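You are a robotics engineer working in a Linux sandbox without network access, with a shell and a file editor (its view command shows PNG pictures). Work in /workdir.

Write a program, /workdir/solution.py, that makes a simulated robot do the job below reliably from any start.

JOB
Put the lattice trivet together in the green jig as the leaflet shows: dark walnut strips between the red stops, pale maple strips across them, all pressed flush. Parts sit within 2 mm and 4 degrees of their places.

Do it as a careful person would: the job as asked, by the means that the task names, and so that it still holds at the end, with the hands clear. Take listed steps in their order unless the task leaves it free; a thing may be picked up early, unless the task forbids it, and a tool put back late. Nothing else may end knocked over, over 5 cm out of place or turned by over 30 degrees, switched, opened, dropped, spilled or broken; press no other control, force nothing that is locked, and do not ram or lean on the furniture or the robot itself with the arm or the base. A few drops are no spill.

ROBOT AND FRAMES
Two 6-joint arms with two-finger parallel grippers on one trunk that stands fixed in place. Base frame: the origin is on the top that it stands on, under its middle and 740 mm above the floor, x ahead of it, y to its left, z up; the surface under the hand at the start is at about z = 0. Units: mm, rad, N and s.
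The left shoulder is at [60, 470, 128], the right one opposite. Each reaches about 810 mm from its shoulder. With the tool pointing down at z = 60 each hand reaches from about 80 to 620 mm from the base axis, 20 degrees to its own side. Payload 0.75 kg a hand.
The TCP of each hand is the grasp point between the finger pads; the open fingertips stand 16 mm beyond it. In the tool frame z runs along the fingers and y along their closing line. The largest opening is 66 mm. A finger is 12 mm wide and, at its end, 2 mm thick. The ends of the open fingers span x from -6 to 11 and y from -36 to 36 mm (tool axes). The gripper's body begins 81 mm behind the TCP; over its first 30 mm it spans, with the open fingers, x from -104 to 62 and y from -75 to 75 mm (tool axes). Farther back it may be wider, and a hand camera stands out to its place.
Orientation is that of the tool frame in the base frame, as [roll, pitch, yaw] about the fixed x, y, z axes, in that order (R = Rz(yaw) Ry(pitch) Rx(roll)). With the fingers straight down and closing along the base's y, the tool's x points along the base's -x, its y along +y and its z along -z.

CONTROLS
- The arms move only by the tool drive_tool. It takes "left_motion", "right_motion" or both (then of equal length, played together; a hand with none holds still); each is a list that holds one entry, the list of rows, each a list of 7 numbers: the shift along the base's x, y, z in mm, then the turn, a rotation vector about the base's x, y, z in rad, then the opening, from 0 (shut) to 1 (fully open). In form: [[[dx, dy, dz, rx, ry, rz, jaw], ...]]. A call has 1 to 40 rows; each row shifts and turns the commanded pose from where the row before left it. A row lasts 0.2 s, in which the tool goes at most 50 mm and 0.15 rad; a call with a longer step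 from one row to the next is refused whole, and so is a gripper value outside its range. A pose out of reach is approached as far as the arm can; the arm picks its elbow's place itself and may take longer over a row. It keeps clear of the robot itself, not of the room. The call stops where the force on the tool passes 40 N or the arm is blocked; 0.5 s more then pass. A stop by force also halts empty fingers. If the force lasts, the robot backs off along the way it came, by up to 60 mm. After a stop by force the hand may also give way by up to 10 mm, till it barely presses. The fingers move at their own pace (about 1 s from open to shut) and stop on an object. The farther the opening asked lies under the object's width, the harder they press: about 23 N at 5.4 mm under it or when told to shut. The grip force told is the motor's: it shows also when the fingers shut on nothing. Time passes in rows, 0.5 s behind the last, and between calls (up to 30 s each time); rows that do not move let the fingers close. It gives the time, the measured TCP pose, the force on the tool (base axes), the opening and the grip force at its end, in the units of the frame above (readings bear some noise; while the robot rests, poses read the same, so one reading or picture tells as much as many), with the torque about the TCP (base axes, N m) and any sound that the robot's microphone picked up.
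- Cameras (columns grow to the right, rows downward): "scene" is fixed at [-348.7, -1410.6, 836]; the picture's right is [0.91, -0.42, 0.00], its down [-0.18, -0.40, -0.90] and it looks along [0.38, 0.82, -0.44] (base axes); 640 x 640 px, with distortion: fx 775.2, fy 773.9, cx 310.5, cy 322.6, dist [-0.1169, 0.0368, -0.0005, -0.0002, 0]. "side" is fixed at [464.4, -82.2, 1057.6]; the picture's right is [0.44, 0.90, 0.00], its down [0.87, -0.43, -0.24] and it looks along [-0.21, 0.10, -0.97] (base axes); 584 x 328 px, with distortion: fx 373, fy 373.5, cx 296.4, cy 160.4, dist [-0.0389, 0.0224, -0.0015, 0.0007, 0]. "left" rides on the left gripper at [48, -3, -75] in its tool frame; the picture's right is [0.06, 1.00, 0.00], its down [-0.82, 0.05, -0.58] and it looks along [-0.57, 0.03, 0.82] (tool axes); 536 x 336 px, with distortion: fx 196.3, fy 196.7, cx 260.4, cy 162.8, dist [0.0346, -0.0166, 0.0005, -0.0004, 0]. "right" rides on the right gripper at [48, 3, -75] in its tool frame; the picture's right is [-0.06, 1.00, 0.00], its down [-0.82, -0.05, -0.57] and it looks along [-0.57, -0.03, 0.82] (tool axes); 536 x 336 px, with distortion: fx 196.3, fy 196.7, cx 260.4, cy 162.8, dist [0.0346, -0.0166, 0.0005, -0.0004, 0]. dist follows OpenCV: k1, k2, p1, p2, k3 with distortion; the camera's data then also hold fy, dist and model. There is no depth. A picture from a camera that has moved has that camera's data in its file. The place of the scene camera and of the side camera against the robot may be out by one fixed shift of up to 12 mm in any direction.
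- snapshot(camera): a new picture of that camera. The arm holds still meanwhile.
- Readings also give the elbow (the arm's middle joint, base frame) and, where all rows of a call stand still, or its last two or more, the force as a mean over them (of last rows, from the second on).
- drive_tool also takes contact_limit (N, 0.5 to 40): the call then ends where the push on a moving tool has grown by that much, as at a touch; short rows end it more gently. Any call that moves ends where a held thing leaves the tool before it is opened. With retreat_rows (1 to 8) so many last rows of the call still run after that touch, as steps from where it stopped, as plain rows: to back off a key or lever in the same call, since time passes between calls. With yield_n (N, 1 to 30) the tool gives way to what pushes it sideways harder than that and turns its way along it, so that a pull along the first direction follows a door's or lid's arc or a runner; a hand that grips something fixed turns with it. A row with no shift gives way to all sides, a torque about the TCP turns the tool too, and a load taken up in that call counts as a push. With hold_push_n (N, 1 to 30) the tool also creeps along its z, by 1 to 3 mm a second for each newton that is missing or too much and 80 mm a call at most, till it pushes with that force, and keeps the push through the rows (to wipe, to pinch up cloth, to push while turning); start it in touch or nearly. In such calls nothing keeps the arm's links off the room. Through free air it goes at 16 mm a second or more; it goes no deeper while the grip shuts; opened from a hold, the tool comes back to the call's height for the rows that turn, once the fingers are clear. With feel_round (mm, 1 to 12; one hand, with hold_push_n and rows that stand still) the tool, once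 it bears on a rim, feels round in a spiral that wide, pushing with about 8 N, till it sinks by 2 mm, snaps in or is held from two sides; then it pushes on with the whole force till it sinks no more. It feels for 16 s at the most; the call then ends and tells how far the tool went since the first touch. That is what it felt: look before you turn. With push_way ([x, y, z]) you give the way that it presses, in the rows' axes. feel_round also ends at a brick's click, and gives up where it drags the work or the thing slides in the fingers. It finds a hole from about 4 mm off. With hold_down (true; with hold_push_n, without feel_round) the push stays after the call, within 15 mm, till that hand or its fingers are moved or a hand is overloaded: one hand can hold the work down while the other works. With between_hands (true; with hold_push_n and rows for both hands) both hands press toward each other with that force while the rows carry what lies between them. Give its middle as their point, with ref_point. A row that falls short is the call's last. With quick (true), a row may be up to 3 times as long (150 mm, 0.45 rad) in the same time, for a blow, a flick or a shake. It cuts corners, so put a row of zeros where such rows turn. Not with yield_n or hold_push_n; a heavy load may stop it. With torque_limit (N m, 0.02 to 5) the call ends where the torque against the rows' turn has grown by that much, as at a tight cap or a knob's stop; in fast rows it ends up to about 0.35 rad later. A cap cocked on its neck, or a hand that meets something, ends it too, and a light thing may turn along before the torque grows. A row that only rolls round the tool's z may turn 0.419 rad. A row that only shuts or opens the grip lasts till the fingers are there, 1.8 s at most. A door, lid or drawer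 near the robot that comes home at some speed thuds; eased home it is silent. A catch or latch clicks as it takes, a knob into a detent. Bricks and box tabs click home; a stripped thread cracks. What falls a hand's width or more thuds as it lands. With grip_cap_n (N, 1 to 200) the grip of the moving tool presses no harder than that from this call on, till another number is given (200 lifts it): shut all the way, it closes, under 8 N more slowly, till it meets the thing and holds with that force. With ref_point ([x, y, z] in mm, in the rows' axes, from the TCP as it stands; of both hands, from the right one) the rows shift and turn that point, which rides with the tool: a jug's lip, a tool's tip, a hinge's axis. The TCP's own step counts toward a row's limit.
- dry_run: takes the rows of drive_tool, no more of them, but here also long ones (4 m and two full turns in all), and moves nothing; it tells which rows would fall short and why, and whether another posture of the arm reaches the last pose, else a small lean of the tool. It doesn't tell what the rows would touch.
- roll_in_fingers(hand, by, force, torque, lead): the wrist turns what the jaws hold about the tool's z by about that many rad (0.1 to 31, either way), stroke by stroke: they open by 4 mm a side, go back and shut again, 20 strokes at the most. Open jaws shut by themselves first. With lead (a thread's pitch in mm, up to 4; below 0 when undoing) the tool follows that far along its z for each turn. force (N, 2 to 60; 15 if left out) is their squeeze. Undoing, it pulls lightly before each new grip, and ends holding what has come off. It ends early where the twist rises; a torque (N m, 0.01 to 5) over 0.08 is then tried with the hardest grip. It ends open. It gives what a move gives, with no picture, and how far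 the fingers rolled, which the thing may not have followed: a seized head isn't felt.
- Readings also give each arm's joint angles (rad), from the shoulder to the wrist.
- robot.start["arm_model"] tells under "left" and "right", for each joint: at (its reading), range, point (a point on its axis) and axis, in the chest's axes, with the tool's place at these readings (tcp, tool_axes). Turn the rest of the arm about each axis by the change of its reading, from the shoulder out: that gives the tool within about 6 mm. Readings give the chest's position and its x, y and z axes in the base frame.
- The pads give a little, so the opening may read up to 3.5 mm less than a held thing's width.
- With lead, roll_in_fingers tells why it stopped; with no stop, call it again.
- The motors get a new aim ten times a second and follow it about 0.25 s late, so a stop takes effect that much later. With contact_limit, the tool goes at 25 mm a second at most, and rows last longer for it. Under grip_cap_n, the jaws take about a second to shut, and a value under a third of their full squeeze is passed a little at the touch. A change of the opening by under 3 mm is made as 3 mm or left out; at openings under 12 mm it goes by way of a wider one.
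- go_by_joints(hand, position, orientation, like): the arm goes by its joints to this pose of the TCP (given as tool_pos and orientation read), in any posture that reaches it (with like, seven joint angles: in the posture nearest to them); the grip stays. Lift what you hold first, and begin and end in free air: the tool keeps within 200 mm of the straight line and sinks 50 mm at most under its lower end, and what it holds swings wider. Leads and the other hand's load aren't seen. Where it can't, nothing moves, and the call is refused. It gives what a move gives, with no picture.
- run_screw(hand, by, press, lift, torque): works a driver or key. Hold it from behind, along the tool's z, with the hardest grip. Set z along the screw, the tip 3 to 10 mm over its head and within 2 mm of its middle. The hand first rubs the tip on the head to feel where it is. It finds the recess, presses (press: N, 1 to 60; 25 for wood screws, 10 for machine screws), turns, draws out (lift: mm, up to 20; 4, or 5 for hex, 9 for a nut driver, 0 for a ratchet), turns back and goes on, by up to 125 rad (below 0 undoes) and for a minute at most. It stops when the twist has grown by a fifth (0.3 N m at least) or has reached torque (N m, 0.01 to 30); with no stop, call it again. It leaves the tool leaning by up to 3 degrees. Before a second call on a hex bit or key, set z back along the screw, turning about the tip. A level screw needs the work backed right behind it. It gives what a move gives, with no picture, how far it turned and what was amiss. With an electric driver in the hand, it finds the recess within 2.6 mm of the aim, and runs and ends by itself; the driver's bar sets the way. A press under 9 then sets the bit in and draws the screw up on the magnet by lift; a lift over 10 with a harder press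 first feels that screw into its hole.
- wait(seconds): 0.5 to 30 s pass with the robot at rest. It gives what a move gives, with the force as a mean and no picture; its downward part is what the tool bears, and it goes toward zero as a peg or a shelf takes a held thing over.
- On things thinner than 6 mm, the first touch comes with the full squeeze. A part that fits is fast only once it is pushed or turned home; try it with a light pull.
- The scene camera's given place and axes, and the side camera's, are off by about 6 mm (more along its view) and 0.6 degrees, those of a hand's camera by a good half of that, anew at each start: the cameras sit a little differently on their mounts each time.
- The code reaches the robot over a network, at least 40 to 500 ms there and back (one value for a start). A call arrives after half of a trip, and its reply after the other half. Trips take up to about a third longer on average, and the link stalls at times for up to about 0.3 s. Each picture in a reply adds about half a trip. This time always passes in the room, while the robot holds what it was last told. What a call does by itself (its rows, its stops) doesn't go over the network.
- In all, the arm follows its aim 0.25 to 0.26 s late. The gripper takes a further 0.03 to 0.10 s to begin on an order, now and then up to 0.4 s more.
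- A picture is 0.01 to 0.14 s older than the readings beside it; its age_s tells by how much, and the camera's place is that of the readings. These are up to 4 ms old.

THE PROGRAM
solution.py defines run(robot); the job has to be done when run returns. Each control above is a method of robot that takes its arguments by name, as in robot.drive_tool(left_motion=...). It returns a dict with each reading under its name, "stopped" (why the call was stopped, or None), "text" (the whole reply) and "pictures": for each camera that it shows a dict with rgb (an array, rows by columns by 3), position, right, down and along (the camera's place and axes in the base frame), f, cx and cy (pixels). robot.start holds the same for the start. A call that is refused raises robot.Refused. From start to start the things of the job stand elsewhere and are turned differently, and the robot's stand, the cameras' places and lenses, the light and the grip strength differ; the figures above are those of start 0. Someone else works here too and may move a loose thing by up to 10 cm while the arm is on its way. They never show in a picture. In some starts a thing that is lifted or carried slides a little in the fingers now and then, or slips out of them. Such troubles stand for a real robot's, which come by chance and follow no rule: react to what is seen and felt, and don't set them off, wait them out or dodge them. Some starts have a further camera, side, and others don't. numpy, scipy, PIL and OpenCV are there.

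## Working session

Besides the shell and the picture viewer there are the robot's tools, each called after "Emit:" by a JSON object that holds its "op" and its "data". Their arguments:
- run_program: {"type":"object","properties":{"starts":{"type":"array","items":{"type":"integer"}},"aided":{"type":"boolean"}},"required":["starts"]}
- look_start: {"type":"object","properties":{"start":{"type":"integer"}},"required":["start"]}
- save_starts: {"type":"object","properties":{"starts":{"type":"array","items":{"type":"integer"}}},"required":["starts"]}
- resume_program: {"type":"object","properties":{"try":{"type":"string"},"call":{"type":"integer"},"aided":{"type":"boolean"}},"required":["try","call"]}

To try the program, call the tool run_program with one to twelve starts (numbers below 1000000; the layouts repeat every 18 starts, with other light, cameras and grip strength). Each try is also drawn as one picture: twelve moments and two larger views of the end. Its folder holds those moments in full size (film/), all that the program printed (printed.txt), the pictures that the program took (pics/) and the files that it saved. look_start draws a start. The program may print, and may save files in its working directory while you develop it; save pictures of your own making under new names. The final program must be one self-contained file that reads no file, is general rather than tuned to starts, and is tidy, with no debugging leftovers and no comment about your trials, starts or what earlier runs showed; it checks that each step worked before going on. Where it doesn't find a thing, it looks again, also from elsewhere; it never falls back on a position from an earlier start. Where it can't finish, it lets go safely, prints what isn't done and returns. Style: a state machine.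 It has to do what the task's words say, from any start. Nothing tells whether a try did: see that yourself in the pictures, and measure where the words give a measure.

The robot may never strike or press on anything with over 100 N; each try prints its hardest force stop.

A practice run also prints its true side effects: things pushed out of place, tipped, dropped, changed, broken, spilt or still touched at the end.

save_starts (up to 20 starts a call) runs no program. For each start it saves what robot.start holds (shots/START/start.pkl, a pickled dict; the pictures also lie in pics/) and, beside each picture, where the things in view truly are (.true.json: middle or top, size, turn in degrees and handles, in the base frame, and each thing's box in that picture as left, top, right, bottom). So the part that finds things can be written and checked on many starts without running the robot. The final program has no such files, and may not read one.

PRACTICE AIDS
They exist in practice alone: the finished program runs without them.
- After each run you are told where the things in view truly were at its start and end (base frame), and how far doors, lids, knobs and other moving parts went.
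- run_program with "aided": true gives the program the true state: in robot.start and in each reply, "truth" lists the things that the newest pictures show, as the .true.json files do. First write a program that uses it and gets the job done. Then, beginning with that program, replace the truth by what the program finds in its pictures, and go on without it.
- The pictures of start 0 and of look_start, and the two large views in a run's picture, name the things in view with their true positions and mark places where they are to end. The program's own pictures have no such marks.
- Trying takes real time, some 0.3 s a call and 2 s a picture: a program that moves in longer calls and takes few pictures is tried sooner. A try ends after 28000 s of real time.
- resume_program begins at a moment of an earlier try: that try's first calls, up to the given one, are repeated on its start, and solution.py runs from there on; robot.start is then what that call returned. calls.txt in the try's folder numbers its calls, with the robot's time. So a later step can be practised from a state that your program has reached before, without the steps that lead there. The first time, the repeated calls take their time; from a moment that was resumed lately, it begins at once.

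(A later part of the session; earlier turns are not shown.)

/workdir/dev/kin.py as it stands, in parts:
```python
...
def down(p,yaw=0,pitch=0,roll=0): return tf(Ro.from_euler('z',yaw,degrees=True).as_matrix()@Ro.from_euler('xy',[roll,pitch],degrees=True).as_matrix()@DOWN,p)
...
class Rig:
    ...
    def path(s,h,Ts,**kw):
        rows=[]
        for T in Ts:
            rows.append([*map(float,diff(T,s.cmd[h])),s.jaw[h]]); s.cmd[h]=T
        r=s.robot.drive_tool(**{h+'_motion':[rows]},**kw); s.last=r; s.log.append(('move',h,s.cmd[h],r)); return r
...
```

```bash
cd /workdir/dev; cat > p1.py <<'EOF'
"""Assembles the lattice trivet in its jig.

The arms are soft and their readings are off, so every fine move is closed over
the hand cameras: edge models of the jig, the strips and the fingertips are
fitted to the pictures.  A state machine (class Job) takes each strip through
finding, gripping, carrying, seating, pressing and checking.

Units are mm, rad and N.  Poses are 4 x 4 matrices; a small change of a pose is
a shift and a rotation vector about the pose's own origin, in world axes.
"""
import itertools
from dataclasses import dataclass

import cv2
import numpy as np
from scipy.spatial import ConvexHull
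from scipy.spatial.transform import Rotation

DEG = np.pi / 180

# The kit.  A strip's frame lies in its middle: x along it, z up as it is built in.
PITCH = 42.0
LONG, SHORT = 208.0, 124.0
WIDTH, HEIGHT = 14.0, 18.0
NOTCH, CHAMFER = 14.4, 1.5
# The jig's frame lies in the middle of its plate's top, y along the walnut strips.
PLATE_HALF, PLATE_TOP = 124.0, 12.0
BLOCK_HALF, BLOCK_TOP = 13.7, 3.7

# The gripper: opening and the middle of the fingers' ends in the tool frame.
FULL_OPENING = 66.0
TIP = np.array([3.0, 0.0, 16.5])


# ---------------------------------------------------------------- poses

def rotation(vector):
    return cv2.Rodrigues(np.asarray(vector, float))[0]


def frame(position=(0, 0, 0), axes=np.eye(3)):
    pose = np.eye(4)
    pose[:3, :3], pose[:3, 3] = axes, position
    return pose


def level(x, y, z, yaw):
    return frame((x, y, z), rotation((0, 0, yaw)))


def inverse(pose):
    return frame(-pose[:3, :3].T @ pose[:3, 3], pose[:3, :3].T)


def moved(pose, change):
    return frame(pose[:3, 3] + change[:3], rotation(change[3:]) @ pose[:3, :3])


def gap(goal, pose):
    """The change that takes pose to goal."""
    turn = Rotation.from_matrix(goal[:3, :3] @ pose[:3, :3].T).as_rotvec()
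    return np.r_[goal[:3, 3] - pose[:3, 3], turn]


def apply(pose, points):
    return np.asarray(points, float) @ pose[:3, :3].T + pose[:3, 3]


def heading(pose):
    return np.arctan2(pose[1, 0], pose[0, 0])


def wrap(angle, period=2 * np.pi):
    return (angle + period / 2) % period - period / 2


def spread(pose, shift, turn):
    """Covariance of a pose from deviations in mm and degrees along its own axes."""
    axes = np.kron(np.eye(2), pose[:3, :3])
    sigma = np.r_[np.broadcast_to(shift, 3), np.broadcast_to(turn, 3) * DEG]
    return axes @ np.diag(sigma ** 2) @ axes.T


HALF_TURN = level(0, 0, 0, np.pi)
EOF
cat > p2.py <<'EOF'


# ---------------------------------------------------------------- edge models

BLOCK, STOP, PLATE, WALNUT, MAPLE, FINGER = range(6)
# For each kind of edge: the mix of red, green and blue that is larger inside than
# outside, and the least step that counts, as a share of the brightness there.
EDGE_MIX = np.array([[1, -1, 0], [1, -1, 0], [-1, 1, 0], [0, -1, 0], [0, 0, 1],
                     [-.33, -.33, -.33]], np.float32)
EDGE_STEP = np.array([0.05, 0.15, 0.05, 0.12, 0.025, 0.2])
SPACING = 2.5


@dataclass
class Shape:
    """Points on the edges of a rigid thing, and the boxes that it fills."""
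    point: np.ndarray
    tangent: np.ndarray
    faces: np.ndarray
    kind: np.ndarray
    boxes: np.ndarray


def shape_of(parts):
    """Builds a Shape from convex parts, each a kind and its corners."""
    boxes = np.array([[np.min(c, axis=0), np.max(c, axis=0)] for _, c in parts], float)
    rows = []
    for kind, corners in parts:
        hull = ConvexHull(corners)
        for i, simplex in enumerate(hull.simplices):
            for k, j in enumerate(hull.neighbors[i]):
                one, other = hull.equations[i, :3], hull.equations[j, :3]
                a, b = hull.points[np.delete(simplex, k)]
                length = np.linalg.norm(b - a)
                if j < i or one @ other > 0.999 or length < 6:
                    continue
                for s in np.linspace(2, length - 2, int(length / SPACING)):
                    rows.append(np.r_[a + (b - a) * s / length, (b - a) / length, one, other, kind])
    rows = np.array(rows)
    point, faces = rows[:, :3], rows[:, 6:12].reshape(-1, 2, 3)
    keep = np.ones(len(rows), bool)
    if len({kind for kind, _ in parts}) == 1:
        # Where two parts of one piece of wood meet, there is no edge.
        for sign in (-1, 1):
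            probe = (point + sign * 0.2 * (faces[:, 0] - faces[:, 1]))[:, None]
            keep &= ~((probe > boxes[:, 0]) & (probe < boxes[:, 1])).all(2).any(1) | (faces.sum(1) ** 2).sum(1).__gt__(2.1)
    return Shape(point[keep], rows[keep, 3:6], faces[keep], rows[keep, 12].astype(int), boxes)


def box_corners(xs, ys, zs):
    return list(itertools.product(xs, ys, zs))


def jig_shape():
    parts = [(PLATE, box_corners((-PLATE_HALF, PLATE_HALF), (-PLATE_HALF, PLATE_HALF), (-PLATE_TOP, 0)))]
    for x, y in itertools.product((np.arange(4) - 1.5) * PITCH, repeat=2):
        corners = []
        for half, zs in ((BLOCK_HALF, (0, BLOCK_TOP - CHAMFER)), (BLOCK_HALF - CHAMFER, (BLOCK_TOP,))):
            corners += box_corners((x - half, x + half), (y - half, y + half), zs)
        parts.append((BLOCK, corners))
    for row, side in itertools.product(range(-2, 3), (-1, 1)):
        y = (LONG if abs(row) < 2 else SHORT) / 2 + 0.4
        section = ((y, 0), (y, 3.2), (y + 1.4, 4.6), (y + 8.8, 4.6), (y + 8.8, 0))
        parts.append((STOP, [(row * PITCH + x, side * v, z) for x in (-6, 6) for v, z in section]))
    return shape_of(parts)


def strip_shape(wood, length):
    """Walnut strips have their notches up, maple strips down."""
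    up = 1 if wood == WALNUT else -1
    sides, half = (-WIDTH / 2, WIDTH / 2), HEIGHT / 2
    parts = [(wood, box_corners((-length / 2, length / 2), sides, (-up * half, 0)))]
    count = int(length / PITCH) + 1
    notches = (np.arange(count) - (count - 1) / 2) * PITCH
    for a, b in zip(np.r_[-length / 2, notches + NOTCH / 2], np.r_[notches - NOTCH / 2, length / 2]):
        top = (a + CHAMFER * (a > -length / 2), b - CHAMFER * (b < length / 2))
        parts.append((wood, box_corners((a, b), sides, (0, up * (half - CHAMFER)))
                      + box_corners(top, sides, (up * half,))))
    return shape_of(parts)


JIG = jig_shape()
STRIPS = {(wood, length): strip_shape(wood, length)
          for wood in (WALNUT, MAPLE) for length in (LONG, SHORT)}

# One finger's outline as the hand camera sees it, y counted from its pad outward.
FINGER_FAR = np.array([[-1.9, 0.1, 16.6], [-16.4, 4.1, -23.4]])
FINGER_END = np.array([[-1.9, 0.1, 16.6], [7.5, 0.1, 16.6]])
FINGER_NEAR = np.array([[7.9, 2.0, 16.6], [14.2, 14.3, -13.4]])
FINGER_COVER = np.array([[-30.0, 7.0, -58.0], [-1.9, 0.1, 16.6], [7.9, 0.1, 16.6], [7.9, 2.0, 16.6],
                         [16.0, 17.5, -21.0], [17.5, 130.0, -22.0], [-30.0, 130.0, -58.0]])


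@dataclass
class Body:
    """A shape at a pose.  With a covariance, a fit may move it."""
    shape: Shape
    pose: np.ndarray
    cov: np.ndarray = None
    shown: int = 0
    support: float = 0.0
    ends: tuple = (False, False)


# ---------------------------------------------------------------- pictures

class Picture:
    """A hand camera's picture and its lens."""

    def __init__(self, data):
        self.rgb = cv2.GaussianBlur(data["rgb"].astype(np.float32), (0, 0), 0.6)
        self.focal = np.array([data["f"], data.get("fy", data["f"])])
        self.middle = np.array([data["cx"], data["cy"]])
        self.dist = np.array(data.get("dist", np.zeros(5)), float)
        axes = np.array([data["right"], data["down"], data["along"]]).T
        self.read_pose = frame(data["position"], Rotation.from_matrix(axes).as_matrix())
        self.free = np.ones(self.rgb.shape[:2], np.uint8)

    def project(self, camera, points):
        local = (points - camera[:3, 3]) @ camera[:3, :3]
        depth = np.maximum(local[..., 2], 0.3 * np.linalg.norm(local, axis=-1))
        x, y = local[..., 0] / depth, local[..., 1] / depth
        r = np.minimum(x * x + y * y, 3.0)
        k1, k2, p1, p2, k3 = self.dist
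        scale = 1 + r * (k1 + r * (k2 + r * k3))
        return np.stack([x * scale + 2 * p1 * x * y + p2 * (r + 2 * x * x),
                         y * scale + 2 * p2 * x * y + p1 * (r + 2 * y * y)], -1) * self.focal + self.middle

    def colours(self, pixels):
        return cv2.remap(self.rgb, pixels.astype(np.float32), None, cv2.INTER_LINEAR,
                         borderMode=cv2.BORDER_REPLICATE)

    def is_free(self, pixels):
        """Whether pixels lie in the picture and clear of the fingers."""
        x, y = np.moveaxis(np.rint(pixels).astype(int), -1, 0)
        rows, columns = self.free.shape
        inside = (x > 1) & (x < columns - 2) & (y > 1) & (y < rows - 2)
        return inside & (self.free[y * inside, x * inside] > 0)

    def hide_fingers(self, mount, opening):
        self.free[:] = 1
        for side in (-1, 1):
            corners = (FINGER_COVER + (0, opening / 2, 0)) * (1, side, 1)
            outline = np.concatenate([np.linspace(a, b, 12) for a, b in zip(corners, np.roll(corners, -1, 0))])
            cv2.fillPoly(self.free, [np.rint(self.project(mount, outline)).astype(np.int32)], 0)
        self.free = cv2.erode(self.free, np.ones((7, 7), np.uint8))

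    def normals(self, camera, points, tangents, outward):
        """Pixels of edge points, the edges' outward normals there and pixels per mm along them."""
        pixels = self.project(camera, points)
        along = (self.project(camera, points + 0.1 * tangents) - pixels) / 0.1
        scale = np.linalg.norm(along, axis=1) + 1e-9
        normals = along[:, ::-1] * (-1, 1) / scale[:, None]
        side = ((self.project(camera, points + 0.1 * outward) - pixels) * normals).sum(1)
        return pixels, normals * np.where(side < 0, -1, 1)[:, None], scale

    def find_edges(self, pixels, normals, kinds, reach):
        """Searches along each normal; gives the edge's pixel and whether there is one."""
        offsets = np.arange(-reach - 1, reach + 1.01, 0.25)
        probes = pixels[:, None] + offsets[:, None] * normals[:, None]
        colours = self.colours(probes)
        profile = (colours * EDGE_MIX[kinds][:, None]).sum(2)
        free = self.is_free(probes)
        steps = (profile[:, :-8] - profile[:, 8:]) * free[:, :-8] * free[:, 8:]
        offsets = offsets[4:-4]
        best = (steps * np.exp(-0.5 * (offsets / reach) ** 2)).argmax(1)
        peak = steps[np.arange(len(best)), best]
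        share = np.maximum(steps - 0.6 * peak[:, None], 0) * (abs(offsets - offsets[best, None]) <= 2)
        shift = (share * offsets).sum(1) / (share.sum(1) + 1e-9)
        found = (peak > EDGE_STEP[kinds] * colours.mean((1, 2)) + 1) & (abs(offsets[best]) < reach)
        return pixels + shift[:, None] * normals, found

    def slopes(self, camera, points, normals):
        """How far a point's image moves along its normal for each mm that the point moves."""
        pixels = self.project(camera, points)
        return np.stack([((self.project(camera, points + 0.01 * axis) - pixels) * normals).sum(1) / 0.01
                         for axis in np.eye(3)], 1)

    def plan_view(self, camera, ground):
        """Colours at a grid of world points, and where the picture shows them well."""
        pixels = self.project(camera, ground)
        rays = ground - camera[:3, 3]
        rays /= np.linalg.norm(rays, axis=-1, keepdims=True)
        return self.colours(pixels) + 1, self.is_free(pixels) & (rays[..., 2] < -0.3) & (rays @ camera[:3, 2] > 0.5)


def crosses_boxes(eye, points, body, margin, beyond):
    """Whether the rays from the eye to the points (or on, beyond them) pass through a body."""
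    back = inverse(body.pose)
    start = apply(back, eye)
    rays = (apply(back, points) - start)[:, None] + 1e-9
    one = (body.shape.boxes[:, 0] - margin - start) / rays
    other = (body.shape.boxes[:, 1] + margin - start) / rays
    enter, leave = np.minimum(one, other).max(2), np.maximum(one, other).min(2)
    return ((enter < leave) & (leave > 0) & (beyond | (enter < 1))).any(1)


def visible_edges(picture, camera, body, others):
    """A body's edge points that the picture should show, with pixels, normals and weights."""
    shape, eye = body.shape, camera[:3, 3]
    facing = np.einsum("ij,ikj->ik", apply(inverse(body.pose), eye) - shape.point, shape.faces)
    use = facing[:, 0] * facing[:, 1] < 0
    outward = shape.faces.sum(1)
    if shape.kind[0] == MAPLE:
        # Maple hardly stands out from the bench, but its lit top does from all around it.
        upward = shape.faces @ body.pose[2, :3] > 0.8
        use = (upward & (facing > 0)).any(1)
        outward = (shape.faces * ~upward[..., None]).sum(1)
    index = np.flatnonzero(use)
    points = apply(body.pose, shape.point[index])
    rays = points - eye
    use = picture.is_free(picture.project(camera, points))
    use &= rays @ camera[:3, 2] > 0.5 * np.linalg.norm(rays, axis=1)
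    index, points = index[use], points[use]
    use = ~crosses_boxes(eye, points, body, -0.8, False)
    for other in others:
        alike = shape.kind[0] == other.shape.kind[0] == WALNUT
        if other is not body and (other.shape is not JIG or body.pose[2, 3] < PLATE_TOP):
            use &= ~crosses_boxes(eye, points, other, 1.0, shape is JIG or alike)
    index, points = index[use], points[use]
    axes = body.pose[:3, :3].T
    pixels, normals, scale = picture.normals(camera, points, shape.tangent[index] @ axes, outward[index] @ axes)
    return index, pixels, normals, np.minimum(1, scale * SPACING / 4)


def fit(picture, camera, camera_cov, bodies, reaches, blockers=()):
    """Moves the camera and the loose bodies till the bodies' edges lie on the picture's.

    The edges are searched within each of the reaches (pixels) in turn.  Each body gets its
    pose, covariance and the share of its edges that the picture bears out.  Returns the
    camera's pose and covariance.
    """
    eye = Body(None, camera, camera_cov)
    loose = [b for b in [eye, *bodies] if b.cov is not None]
    column = {id(b): 6 * i for i, b in enumerate(loose)}
    expected = [b.pose for b in loose]
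    size = 6 * len(loose) + len(EDGE_STEP)
    prior = np.eye(size) / 0.3 ** 2
    for i, b in enumerate(loose):
        prior[6 * i:6 * i + 6, 6 * i:6 * i + 6] = np.linalg.inv(b.cov)
    # Blur and glare make each kind of thing look a little larger or smaller than it is.
    swell = np.zeros(len(EDGE_STEP))
    information = prior
    for reach in reaches:
        edges = []
        for body in bodies:
            index, pixels, normals, weight = visible_edges(picture, eye.pose, body, [*bodies, *blockers])
            body.shown, body.support, body.ends = len(index), 0.0, (False, False)
            if len(index):
                target, found = picture.find_edges(pixels, normals, body.shape.kind[index], reach)
                edges.append((body, index, target, normals, weight, found))
        for _ in range(3):
            information = prior.copy()
            pull = prior @ np.concatenate([gap(e, b.pose) for e, b in zip(expected, loose)] + [-swell])
            for body, index, target, normals, weight, found in edges:
                kinds, points = body.shape.kind[index], apply(body.pose, body.shape.point[index])
                miss = ((target - picture.project(eye.pose, points)) * normals).sum(1) - swell[kinds]
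                slopes = picture.slopes(eye.pose, points, normals)
                rows = np.zeros((len(index), size))
                rows[np.arange(len(index)), 6 * len(loose) + kinds] = 1
                for sign, b in ((-1, eye), (1, body)):
                    if id(b) in column:
                        rows[:, column[id(b)]:column[id(b)] + 6] = sign * np.c_[
                            slopes, np.cross(points - b.pose[:3, 3], slopes)]
                noise = reach / 5
                trust = found * weight / (noise ** 2 + miss ** 2)
                information += rows.T @ (rows * trust[:, None])
                pull += rows.T @ (trust * miss)
                good = found & (abs(miss) < 1.0)
                body.support = float(weight @ good / weight.sum())
                x = body.shape.point[index, 0] / body.shape.boxes[0, 1, 0]
                across = abs(body.shape.tangent[index, 1]) > 0.9
                body.ends = tuple(bool((good & across & (side * x > 0.999)).sum() >= 2) for side in (-1, 1))
            change = np.linalg.solve(information, pull)
            for i, b in enumerate(loose):
                b.pose = moved(b.pose, change[6 * i:6 * i + 6])
            swell += change[6 * len(loose):]
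    cov = np.linalg.inv(information)
    for i, b in enumerate(loose):
        b.cov = cov[6 * i:6 * i + 6, 6 * i:6 * i + 6]
    return eye.pose, eye.cov


# ---------------------------------------------------------------- finding things

def find_mount(picture, nominal, opening):
    """Where the camera truly sits on the tool, from the fingertips in its picture; or None."""
    points, tangents, outward = [], [], []
    for side in (-1, 1):
        for (a, b), count in ((FINGER_FAR, 14), (FINGER_END, 8), (FINGER_NEAR, 14)):
            for share in np.linspace(0.15, 0.85, count):
                point = a + (b - a) * share
                points.append((point + (0, opening / 2, 0)) * (1, side, 1))
                tangents.append((b - a) * (1, side, 1) / np.linalg.norm(b - a))
                outward.append((point - (3, 4, 4)) * (1, side, 1))
    points, tangents, outward = np.array(points), np.array(tangents), np.array(outward)
    kinds = np.full(len(points), FINGER)
    _, normals, _ = picture.normals(nominal, points, tangents, outward)
    shifts = np.array(list(itertools.product(np.arange(-11, 11.1, 1.0), np.arange(-11, 11.1, 1.0),
                                             np.arange(-14, 14.1, 2.0))))
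    pixels = picture.project(nominal, points - shifts[:, None])
    inner, outer = (picture.colours(pixels + s * normals).mean(2) + 5 for s in (-2.0, 2.0))
    mount = frame(nominal[:3, 3] + shifts[np.minimum(np.log(outer / inner), 0.7).sum(1).argmax()], nominal[:3, :3])
    prior = np.linalg.inv(spread(nominal, 5, 0.3))
    for reach in (4, 3, 2.5, 2.5):
        pixels, normals, _ = picture.normals(mount, points, tangents, outward)
        target, found = picture.find_edges(pixels, normals, kinds, reach)
        miss = ((target - pixels) * normals).sum(1)
        slopes = picture.slopes(mount, points, normals)
        rows = -np.c_[slopes, np.cross(points - mount[:3, 3], slopes)]
        trust = found / ((reach / 4) ** 2 + miss ** 2)
        mount = moved(mount, np.linalg.solve(prior + rows.T @ (rows * trust[:, None]),
                                             prior @ gap(nominal, mount) + rows.T @ (trust * miss)))
    return mount if np.mean(found & (abs(miss) < 0.8)) > 0.7 else None


def ground_grid(middle, half, step, z):
    ticks = np.arange(-half, half + 0.1, step)
    x, y = np.meshgrid(middle[0] + ticks, middle[1] + ticks)
    return np.stack([x, y, np.full_like(x, z)], -1)


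def greenness(colours):
    red, green, blue = np.moveaxis(colours, -1, 0)
    return ((2 * green - red - blue) > 0.055 * colours.sum(-1)) & (green > 0.97 * red)


def find_jig(picture, camera):
    """The jig's pose as seen from a roughly known camera pose, or None."""
    step = 3.0
    ground = ground_grid(camera[:2, 3] + 150 * camera[:2, 2], 600, step, PLATE_TOP)
    colours, valid = picture.plan_view(camera, ground)
    green = (np.where(greenness(colours), 1, -1) * valid).astype(np.float32)
    around = ground_grid((0, 0), 195, step, 0)
    guesses = []
    for yaw in np.arange(-45, 45, 3) * DEG:
        local = abs(apply(level(0, 0, 0, -yaw), around)[..., :2])
        block = (abs(local % PITCH - PITCH / 2) < BLOCK_HALF).all(-1) & (local < 2 * PITCH).all(-1)
        out = local.max(-1) - PLATE_HALF
        pattern = np.select([block, out < 0, out < 18], [-2, 1, -0.5]).astype(np.float32)
        score = cv2.filter2D(green, -1, pattern, borderType=cv2.BORDER_CONSTANT)
        guesses.append((score.max(), *ground.reshape(-1, 3)[score.argmax()], yaw))
    _, x, y, z, yaw = max(guesses)
    best, most = None, 0
    for quarter, dx, dy in [(q, *d) for d in ((0, 0), (7, 0), (-7, 0), (0, 7), (0, -7)) for q in (0, 1)]:
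        pose = level(x + dx, y + dy, z, yaw + quarter * np.pi / 2)
        jig = Body(JIG, pose, spread(pose, 12, 4))
        fit(picture, camera, None, [jig], (10, 8, 5, 3, 2.5))
        if jig.support > most and jig.shown > 250:
            best, most = jig, jig.support
        if quarter and most > 0.85:
            break
    return best.pose if most > 0.7 else None


def bar_guesses(picture, camera, wood, middle, half, z):
    """Places where the plan view shows a bar of this wood's colour: (length, pose), best first."""
    step = 2.0
    ground = ground_grid(middle, half, step, z + (HEIGHT / 2 if wood == MAPLE else 3))
    colours, valid = picture.plan_view(camera, ground)
    if wood == MAPLE:
        tone, flank, enough = np.log(colours[..., 2]), 6, 0.12
    else:
        dark = -np.log(colours[..., 1])
        tone, flank, enough = dark - 0.6 * (colours[..., 0] < 1.12 * colours[..., 1]), 8, 0.4
    tone = np.where(valid, tone, np.nan).astype(np.float32)
    size = tone.shape[0]
    centre = (size - 1) / 2
    guesses = []
    for yaw in np.arange(-90, 90, 3.0):
        turned = cv2.warpAffine(tone, cv2.getRotationMatrix2D((centre, centre), yaw, 1), (size, size),
                                borderValue=np.nan)
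        core = np.minimum(np.roll(turned, 1, 0), np.roll(turned, -1, 0))
        ridge = core - np.maximum(np.roll(turned, flank, 0), np.roll(turned, -flank, 0))
        vote = np.nan_to_num(np.clip(ridge / enough, 0, 1) - 0.4).astype(np.float32)
        for length in (LONG, SHORT):
            inner, outer = (cv2.boxFilter(vote, -1, (int(n / step) | 1, 1), normalize=False,
                                          borderType=cv2.BORDER_CONSTANT) for n in (length, length + 40))
            score = 2 * inner - outer
            peaks = (score == cv2.dilate(score, np.ones((9, 41), np.uint8))) & (inner > 12)
            for row, col in zip(*np.nonzero(peaks)):
                pose = level(*middle[:2], z, yaw * DEG) @ frame(((col - centre) * step, (row - centre) * step, 0))
                guesses.append((score[row, col], length, pose))
    return [guess[1:] for guess in sorted(guesses, key=lambda guess: -guess[0])]


def outline(pose, length, count=15):
    return apply(pose, np.linspace((-length / 2, 0, 0), (length / 2, 0, 0), count))


def clearance(points, pose, length):
    """How far points lie from a strip's middle line, seen from above."""
    local = apply(inverse(level(*pose[:3, 3], heading(pose))), points)
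    return np.hypot(np.maximum(abs(local[..., 0]) - length / 2, 0), local[..., 1])


def find_strips(picture, camera, wood, middle, half, blockers=(), z=HEIGHT / 2, doubt=(3, 1.0)):
    """The strips of one wood that stand around a place, as (length, Body)."""
    found, tried = [], []
    for length, pose in bar_guesses(picture, camera, wood, middle, half, z):
        line = outline(pose, length)
        if any(np.mean(clearance(line, body.pose, n) < 11) > 0.25 for n, body in found):
            continue
        if any(n == length and clearance(line, other, n).max() < 14 for n, other in tried):
            continue
        tried.append((length, pose))
        body = Body(STRIPS[wood, length], pose, spread(pose, (8, 5, doubt[0]), (0.5, doubt[1], 3)))
        near = picture.focal[0] / np.linalg.norm(pose[:3, 3] - camera[:3, 3])
        fit(picture, camera, None, [body], (3 + 4 * near, 3 + 2 * near, 3, 2.5),
            [*blockers, *(b for _, b in found)])
        if body.support > 0.6 and body.shown > 30:
            found.append((length, body))
        if len(tried) > len(found) + 8:
            break
    return found
EOF
python3 - <<'EOF'
s=open('/workdir/dev/p2.py').read()
old=s[s.index("    if len({kind for kind, _ in parts}) == 1:"):s.index("    return Shape(point[keep]")]
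new='''    if len({kind for kind, _ in parts}) == 1:
        # Where two parts of one piece of wood meet, there is no edge.
        for k in (0, 1):
            probe = (point + 0.2 * faces[:, k] - 0.1 * faces[:, 1 - k])[:, None]
            square = abs(faces[:, k]).max(1) > 0.99
            keep &= ~(square & ((probe > boxes[:, 0]) & (probe < boxes[:, 1])).all(2).any(1))
'''
open('/workdir/dev/p2.py','w').write(s.replace(old,new))
EOF
cat > util.py <<'EOF'
import pickle, time, sys, os
_d=os.path.dirname(os.path.abspath(__file__))
for f in ('p1','p2','p3','p4'):
    if os.path.exists(f'{_d}/{f}.py'): exec(compile(open(f'{_d}/{f}.py').read(),f'{_d}/{f}.py','exec'),globals())
np.set_printoptions(precision=2,suppress=True,linewidth=200)
def rpose(r,h): return frame(r[h+'_tool_pos'],Rotation.from_euler('xyz',r[h+'_orientation']).as_matrix())
def draw(pic,cam,bodies,k=2,blockers=()):
    im=cv2.resize(pic.rgb[:,:,::-1].astype(np.uint8),None,fx=k,fy=k,interpolation=cv2.INTER_CUBIC)
    m=cv2.resize(pic.free,None,fx=k,fy=k,interpolation=cv2.INTER_NEAREST)==0; im[m]=im[m]*0.7+np.array([60,0,0])
    for b in bodies:
        i,px,n,w=visible_edges(pic,cam,b,[*bodies,*blockers])
        if not len(i): continue
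        t,f=pic.find_edges(px,n,b.shape.kind[i],2.5); ok=f&(np.linalg.norm(t-px,axis=1)<1)
        for p,o in zip(px,ok): cv2.circle(im,tuple(np.rint((p+.5)*k-.5).astype(int)),1 if k>1 else 0,(255,80,0) if o else (0,0,255),-1)
    return np.ascontiguousarray(im[::-1,::-1])
def sheet(ims,n,name):
    ims=list(ims); ims+=[ims[0]*0]*(-len(ims)%n); cv2.imwrite(name,np.vstack([np.hstack(ims[i:i+n]) for i in range(0,len(ims),n)]))
EOF
cat > t1.py <<'EOF'
from util import *
for s in range(18):
    d=pickle.load(open(f'../shots/{s}/start.pkl','rb'))
    for h in('left','right'):
        p=Picture(d['pictures'][h]); nom=inverse(rpose(d,h))@p.read_pose; t=time.time(); m=find_mount(p,nom,d[h+'_width']); t1=time.time()-t
        if m is None: print(s,h,'no mount'); m=nom
        p.hide_fingers(m,d[h+'_width']); t=time.time(); cam=rpose(d,h)@m; J=find_jig(p,cam)
        print(s,h,gap(m,nom)*[1,1,1,57,57,57],round(t1,2),None if J is None else (J[:3,3],Rotation.from_matrix(J[:3,:3]).as_rotvec(degrees=True)),round(time.time()-t,2))
EOF
python3 t1.py
```

```text
0 left [ 0.34  0.3  -3.29  0.02  0.02 -0.17] 0.09 (array([376.83, -27.66,  16.42]), array([-0.84, -1.47,  0.15])) 0.26
0 right [ 0.21  1.1   1.39  0.06 -0.11 -0.  ] 0.06 (array([374.14,  -8.16,  16.42]), array([ 1.72, -1.08, -1.18])) 0.26
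1 left [-3.55 -1.59  2.2   0.08  0.07 -0.1 ] 0.06 (array([377.37, -16.21,   3.4 ]), array([ 1.22, -1.03,  0.34])) 0.24
1 right [ 0.76 -1.62 -4.47 -0.17 -0.01  0.4 ] 0.06 (array([374.22, -16.83,  16.91]), array([ 1.27,  0.63, -2.6 ])) 0.25
2 left [ 0.31  1.61 -5.15  0.14  0.05 -0.34] 0.06 (array([267.58, -22.96,  13.53]), array([-0.77, -1.71, -0.61])) 0.23
2 right [-2.73  3.18  1.19  0.31  0.03 -0.21] 0.06 (array([256.26, -15.15,  22.02]), array([2.06, 2.97, 0.55])) 0.24
3 left [-0.34 -3.86 -6.12 -0.04 -0.11 -0.06] 0.06 (array([ 364.79, -127.92,   12.75]), array([ 0.16, -0.58, -3.05])) 0.26
3 right [-0.23  0.41  2.   -0.04  0.05  0.19] 0.08 (array([ 355.35, -100.7 ,   21.14]), array([4.91, 2.65, 0.78])) 0.27
4 left [-1.13  0.91  2.92 -0.18  0.08  0.02] 0.06 (array([ 373.75, -163.71,    5.58]), array([ 1.77, -0.6 , -0.31])) 0.26
4 right [-2.55 -0.55  5.67 -0.3  -0.09  0.43] 0.06 (array([ 379.71, -181.97,    4.28]), array([-2.38, -1.25, -0.24])) 0.26
5 left [-0.57  0.84 -1.73 -0.08 -0.05 -0.24] 0.06 None 0.33
5 right [ 0.69  0.82 -0.06  0.28 -0.   -0.18] 0.06 (array([365.39,  24.94,  14.11]), array([-0.35,  1.59,  1.52])) 0.26
6 left [-4.45  2.96  5.04 -0.24  0.   -0.01] 0.06 (array([277.17, -74.84,  12.16]), array([-0.01, -1.46,  1.4 ])) 0.23
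6 right [ 2.98 -1.8  -2.77  0.07  0.08  0.  ] 0.06 (array([271.88, -57.26,  15.91]), array([ 2.26, -0.69, -0.16])) 0.24
7 left [ 1.21 -0.36 -1.76 -0.14 -0.1   0.05] 0.08 (array([358.28,  21.41,  17.33]), array([-1.51,  1.12, -0.72])) 0.25
7 right [-3.26  0.69  5.06 -0.03 -0.14  0.27] 0.06 (array([366.72,  29.78,  11.92]), array([0.29, 1.65, 0.42])) 0.26
8 left [ 2.46 -1.19  0.72  0.04 -0.01 -0.23] 0.06 (array([335.31,  12.3 ,  19.12]), array([-2.59,  3.38, -3.23])) 0.26
8 right [-5.89 -1.16  5.18  0.15  0.01  0.41] 0.06 (array([375.05,  37.79,  15.37]), array([ 1.64,  0.19, -2.78])) 0.24
9 left [ 0.31  0.85 -2.34  0.27  0.08 -0.47] 0.06 (array([334.46, -56.99,  -9.75]), array([ 3.78, -2.89, -0.08])) 0.23
9 right [-2.18 -4.    5.34  0.25 -0.02  0.12] 0.06 (array([317.01, -82.75,   9.89]), array([-1.7 ,  2.15, -0.01])) 0.25
10 left [-4.48  1.23  4.29 -0.23 -0.15 -0.02] 0.06 (array([ 277.75, -139.71,   21.28]), array([-3.08,  0.07,  3.45])) 0.24
10 right [ 1.46  1.7  -1.17  0.06  0.04  0.24] 0.08 (array([ 253.02, -105.54,   20.14]), array([3.25, 2.49, 2.04])) 0.26
11 left [-0.83 -6.25  4.37 -0.04  0.11  0.09] 0.06 (array([319.13, -65.93,   8.14]), array([0.94, 0.2 , 0.49])) 0.24
11 right [-1.26 -0.48 -0.38  0.14 -0.04  0.17] 0.06 (array([311.32, -57.77,  17.37]), array([ 2.83,  2.27, -0.9 ])) 0.27
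12 left [ 4.17  2.54 -4.83 -0.13 -0.02 -0.18] 0.06 (array([315.6 , -65.93,  15.24]), array([-0.21,  2.64,  2.08])) 0.26
12 right [ 1.74  6.2  -1.83  0.16  0.05 -0.21] 0.06 (array([310.99, -72.51,  14.53]), array([ 0.64,  3.19, -1.25])) 0.27
13 left [-1.62 -2.36 -3.65 -0.12  0.15 -0.21] 0.06 (array([321.21, -17.92,   5.87]), array([ 1.66, -3.66, -5.19])) 0.26
13 right [ 0.96 -0.09  0.57  0.27 -0.22 -0.03] 0.06 (array([316.56, -33.54,  12.26]), array([-1.67,  2.15,  0.5 ])) 0.26
14 left [ 2.84  3.01 -5.59  0.08  0.02 -0.44] 0.09 (array([338.44, -65.9 ,   9.98]), array([0.39, 0.68, 5.42])) 0.26
14 right [ 1.83  3.85 -6.72 -0.04 -0.11  0.08] 0.06 (array([335.04, -53.57,  11.6 ]), array([ 1.27, -3.71, -2.45])) 0.27
15 left [-0.45  0.07  4.39 -0.06 -0.12 -0.07] 0.06 (array([290.48, -86.96,  13.74]), array([-1.59, -3.47,  2.37])) 0.22
15 right [ 0.59  0.38  3.93 -0.2  -0.18  0.06] 0.06 (array([279.05, -72.79,  10.68]), array([-1.67,  0.76, -3.26])) 0.24
16 left [-1.42  5.59  3.44 -0.04 -0.13 -0.25] 0.06 (array([ 378.74, -104.11,   -2.94]), array([ 3.17, -0.32,  0.85])) 0.25
16 right [-0.85 -0.88 -2.99 -0.02 -0.11  0.24] 0.06 (array([ 384.9 , -120.7 ,   14.84]), array([-1.05, -2.11, -0.04])) 0.27
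17 left [ 3.92  0.41 -2.69 -0.07 -0.01 -0.31] 0.06 (array([265.26,  -6.53,   6.91]), array([2.03, 4.71, 2.29])) 0.23
17 right [-4.09 -0.25  0.18  0.11 -0.13  0.22] 0.09 (array([276.73, -18.62,   6.93]), array([ 0.07, -3.15,  4.48])) 0.24
```

```bash
cd /workdir; ls; ls dev runs; cat dev/p1.py
```

```text
dev
pics
runs
shots
solution.py
start0
tmp
dev:
an1.py
cal0.py
cal1.py
fing.pkl
fing.py
kin.py
p1.py
p2.py
t1.py
util.py

runs:
002_start0
003_start0
004_start0
005_start20
005_start22
005_start26
005_start29
"""Assembles the lattice trivet in its jig.

The arms are soft and their readings are off, so every fine move is closed over
the hand cameras: edge models of the jig, the strips and the fingertips are
fitted to the pictures.  A state machine (class Job) takes each strip through
finding, gripping, carrying, seating, pressing and checking.

Units are mm, rad and N.  Poses are 4 x 4 matrices; a small change of a pose is
a shift and a rotation vector about the pose's own origin, in world axes.
"""
import itertools
from dataclasses import dataclass

import cv2
import numpy as np
from scipy.spatial import ConvexHull
from scipy.spatial.transform import Rotation

DEG = np.pi / 180

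# The kit.  A strip's frame lies in its middle: x along it, z up as it is built in.
PITCH = 42.0
LONG, SHORT = 208.0, 124.0
WIDTH, HEIGHT = 14.0, 18.0
NOTCH, CHAMFER = 14.4, 1.5
# The jig's frame lies in the middle of its plate's top, y along the walnut strips.
PLATE_HALF, PLATE_TOP = 124.0, 12.0
BLOCK_HALF, BLOCK_TOP = 13.7, 3.7

# The gripper: opening and the middle of the fingers' ends in the tool frame.
FULL_OPENING = 66.0
TIP = np.array([3.0, 0.0, 16.5])


# ---------------------------------------------------------------- poses

def rotation(vector):
    return cv2.Rodrigues(np.asarray(vector, float))[0]


def frame(position=(0, 0, 0), axes=np.eye(3)):
    pose = np.eye(4)
    pose[:3, :3], pose[:3, 3] = axes, position
    return pose


def level(x, y, z, yaw):
    return frame((x, y, z), rotation((0, 0, yaw)))


def inverse(pose):
    return frame(-pose[:3, :3].T @ pose[:3, 3], pose[:3, :3].T)


def moved(pose, change):
    return frame(pose[:3, 3] + change[:3], rotation(change[3:]) @ pose[:3, :3])


def gap(goal, pose):
    """The change that takes pose to goal."""
    turn = Rotation.from_matrix(goal[:3, :3] @ pose[:3, :3].T).as_rotvec()
    return np.r_[goal[:3, 3] - pose[:3, 3], turn]


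def apply(pose, points):
    return np.asarray(points, float) @ pose[:3, :3].T + pose[:3, 3]


def heading(pose):
    return np.arctan2(pose[1, 0], pose[0, 0])


def wrap(angle, period=2 * np.pi):
    return (angle + period / 2) % period - period / 2


def spread(pose, shift, turn):
    """Covariance of a pose from deviations in mm and degrees along its own axes."""
    axes = np.kron(np.eye(2), pose[:3, :3])
    sigma = np.r_[np.broadcast_to(shift, 3), np.broadcast_to(turn, 3) * DEG]
    return axes @ np.diag(sigma ** 2) @ axes.T


HALF_TURN = level(0, 0, 0, np.pi)
```

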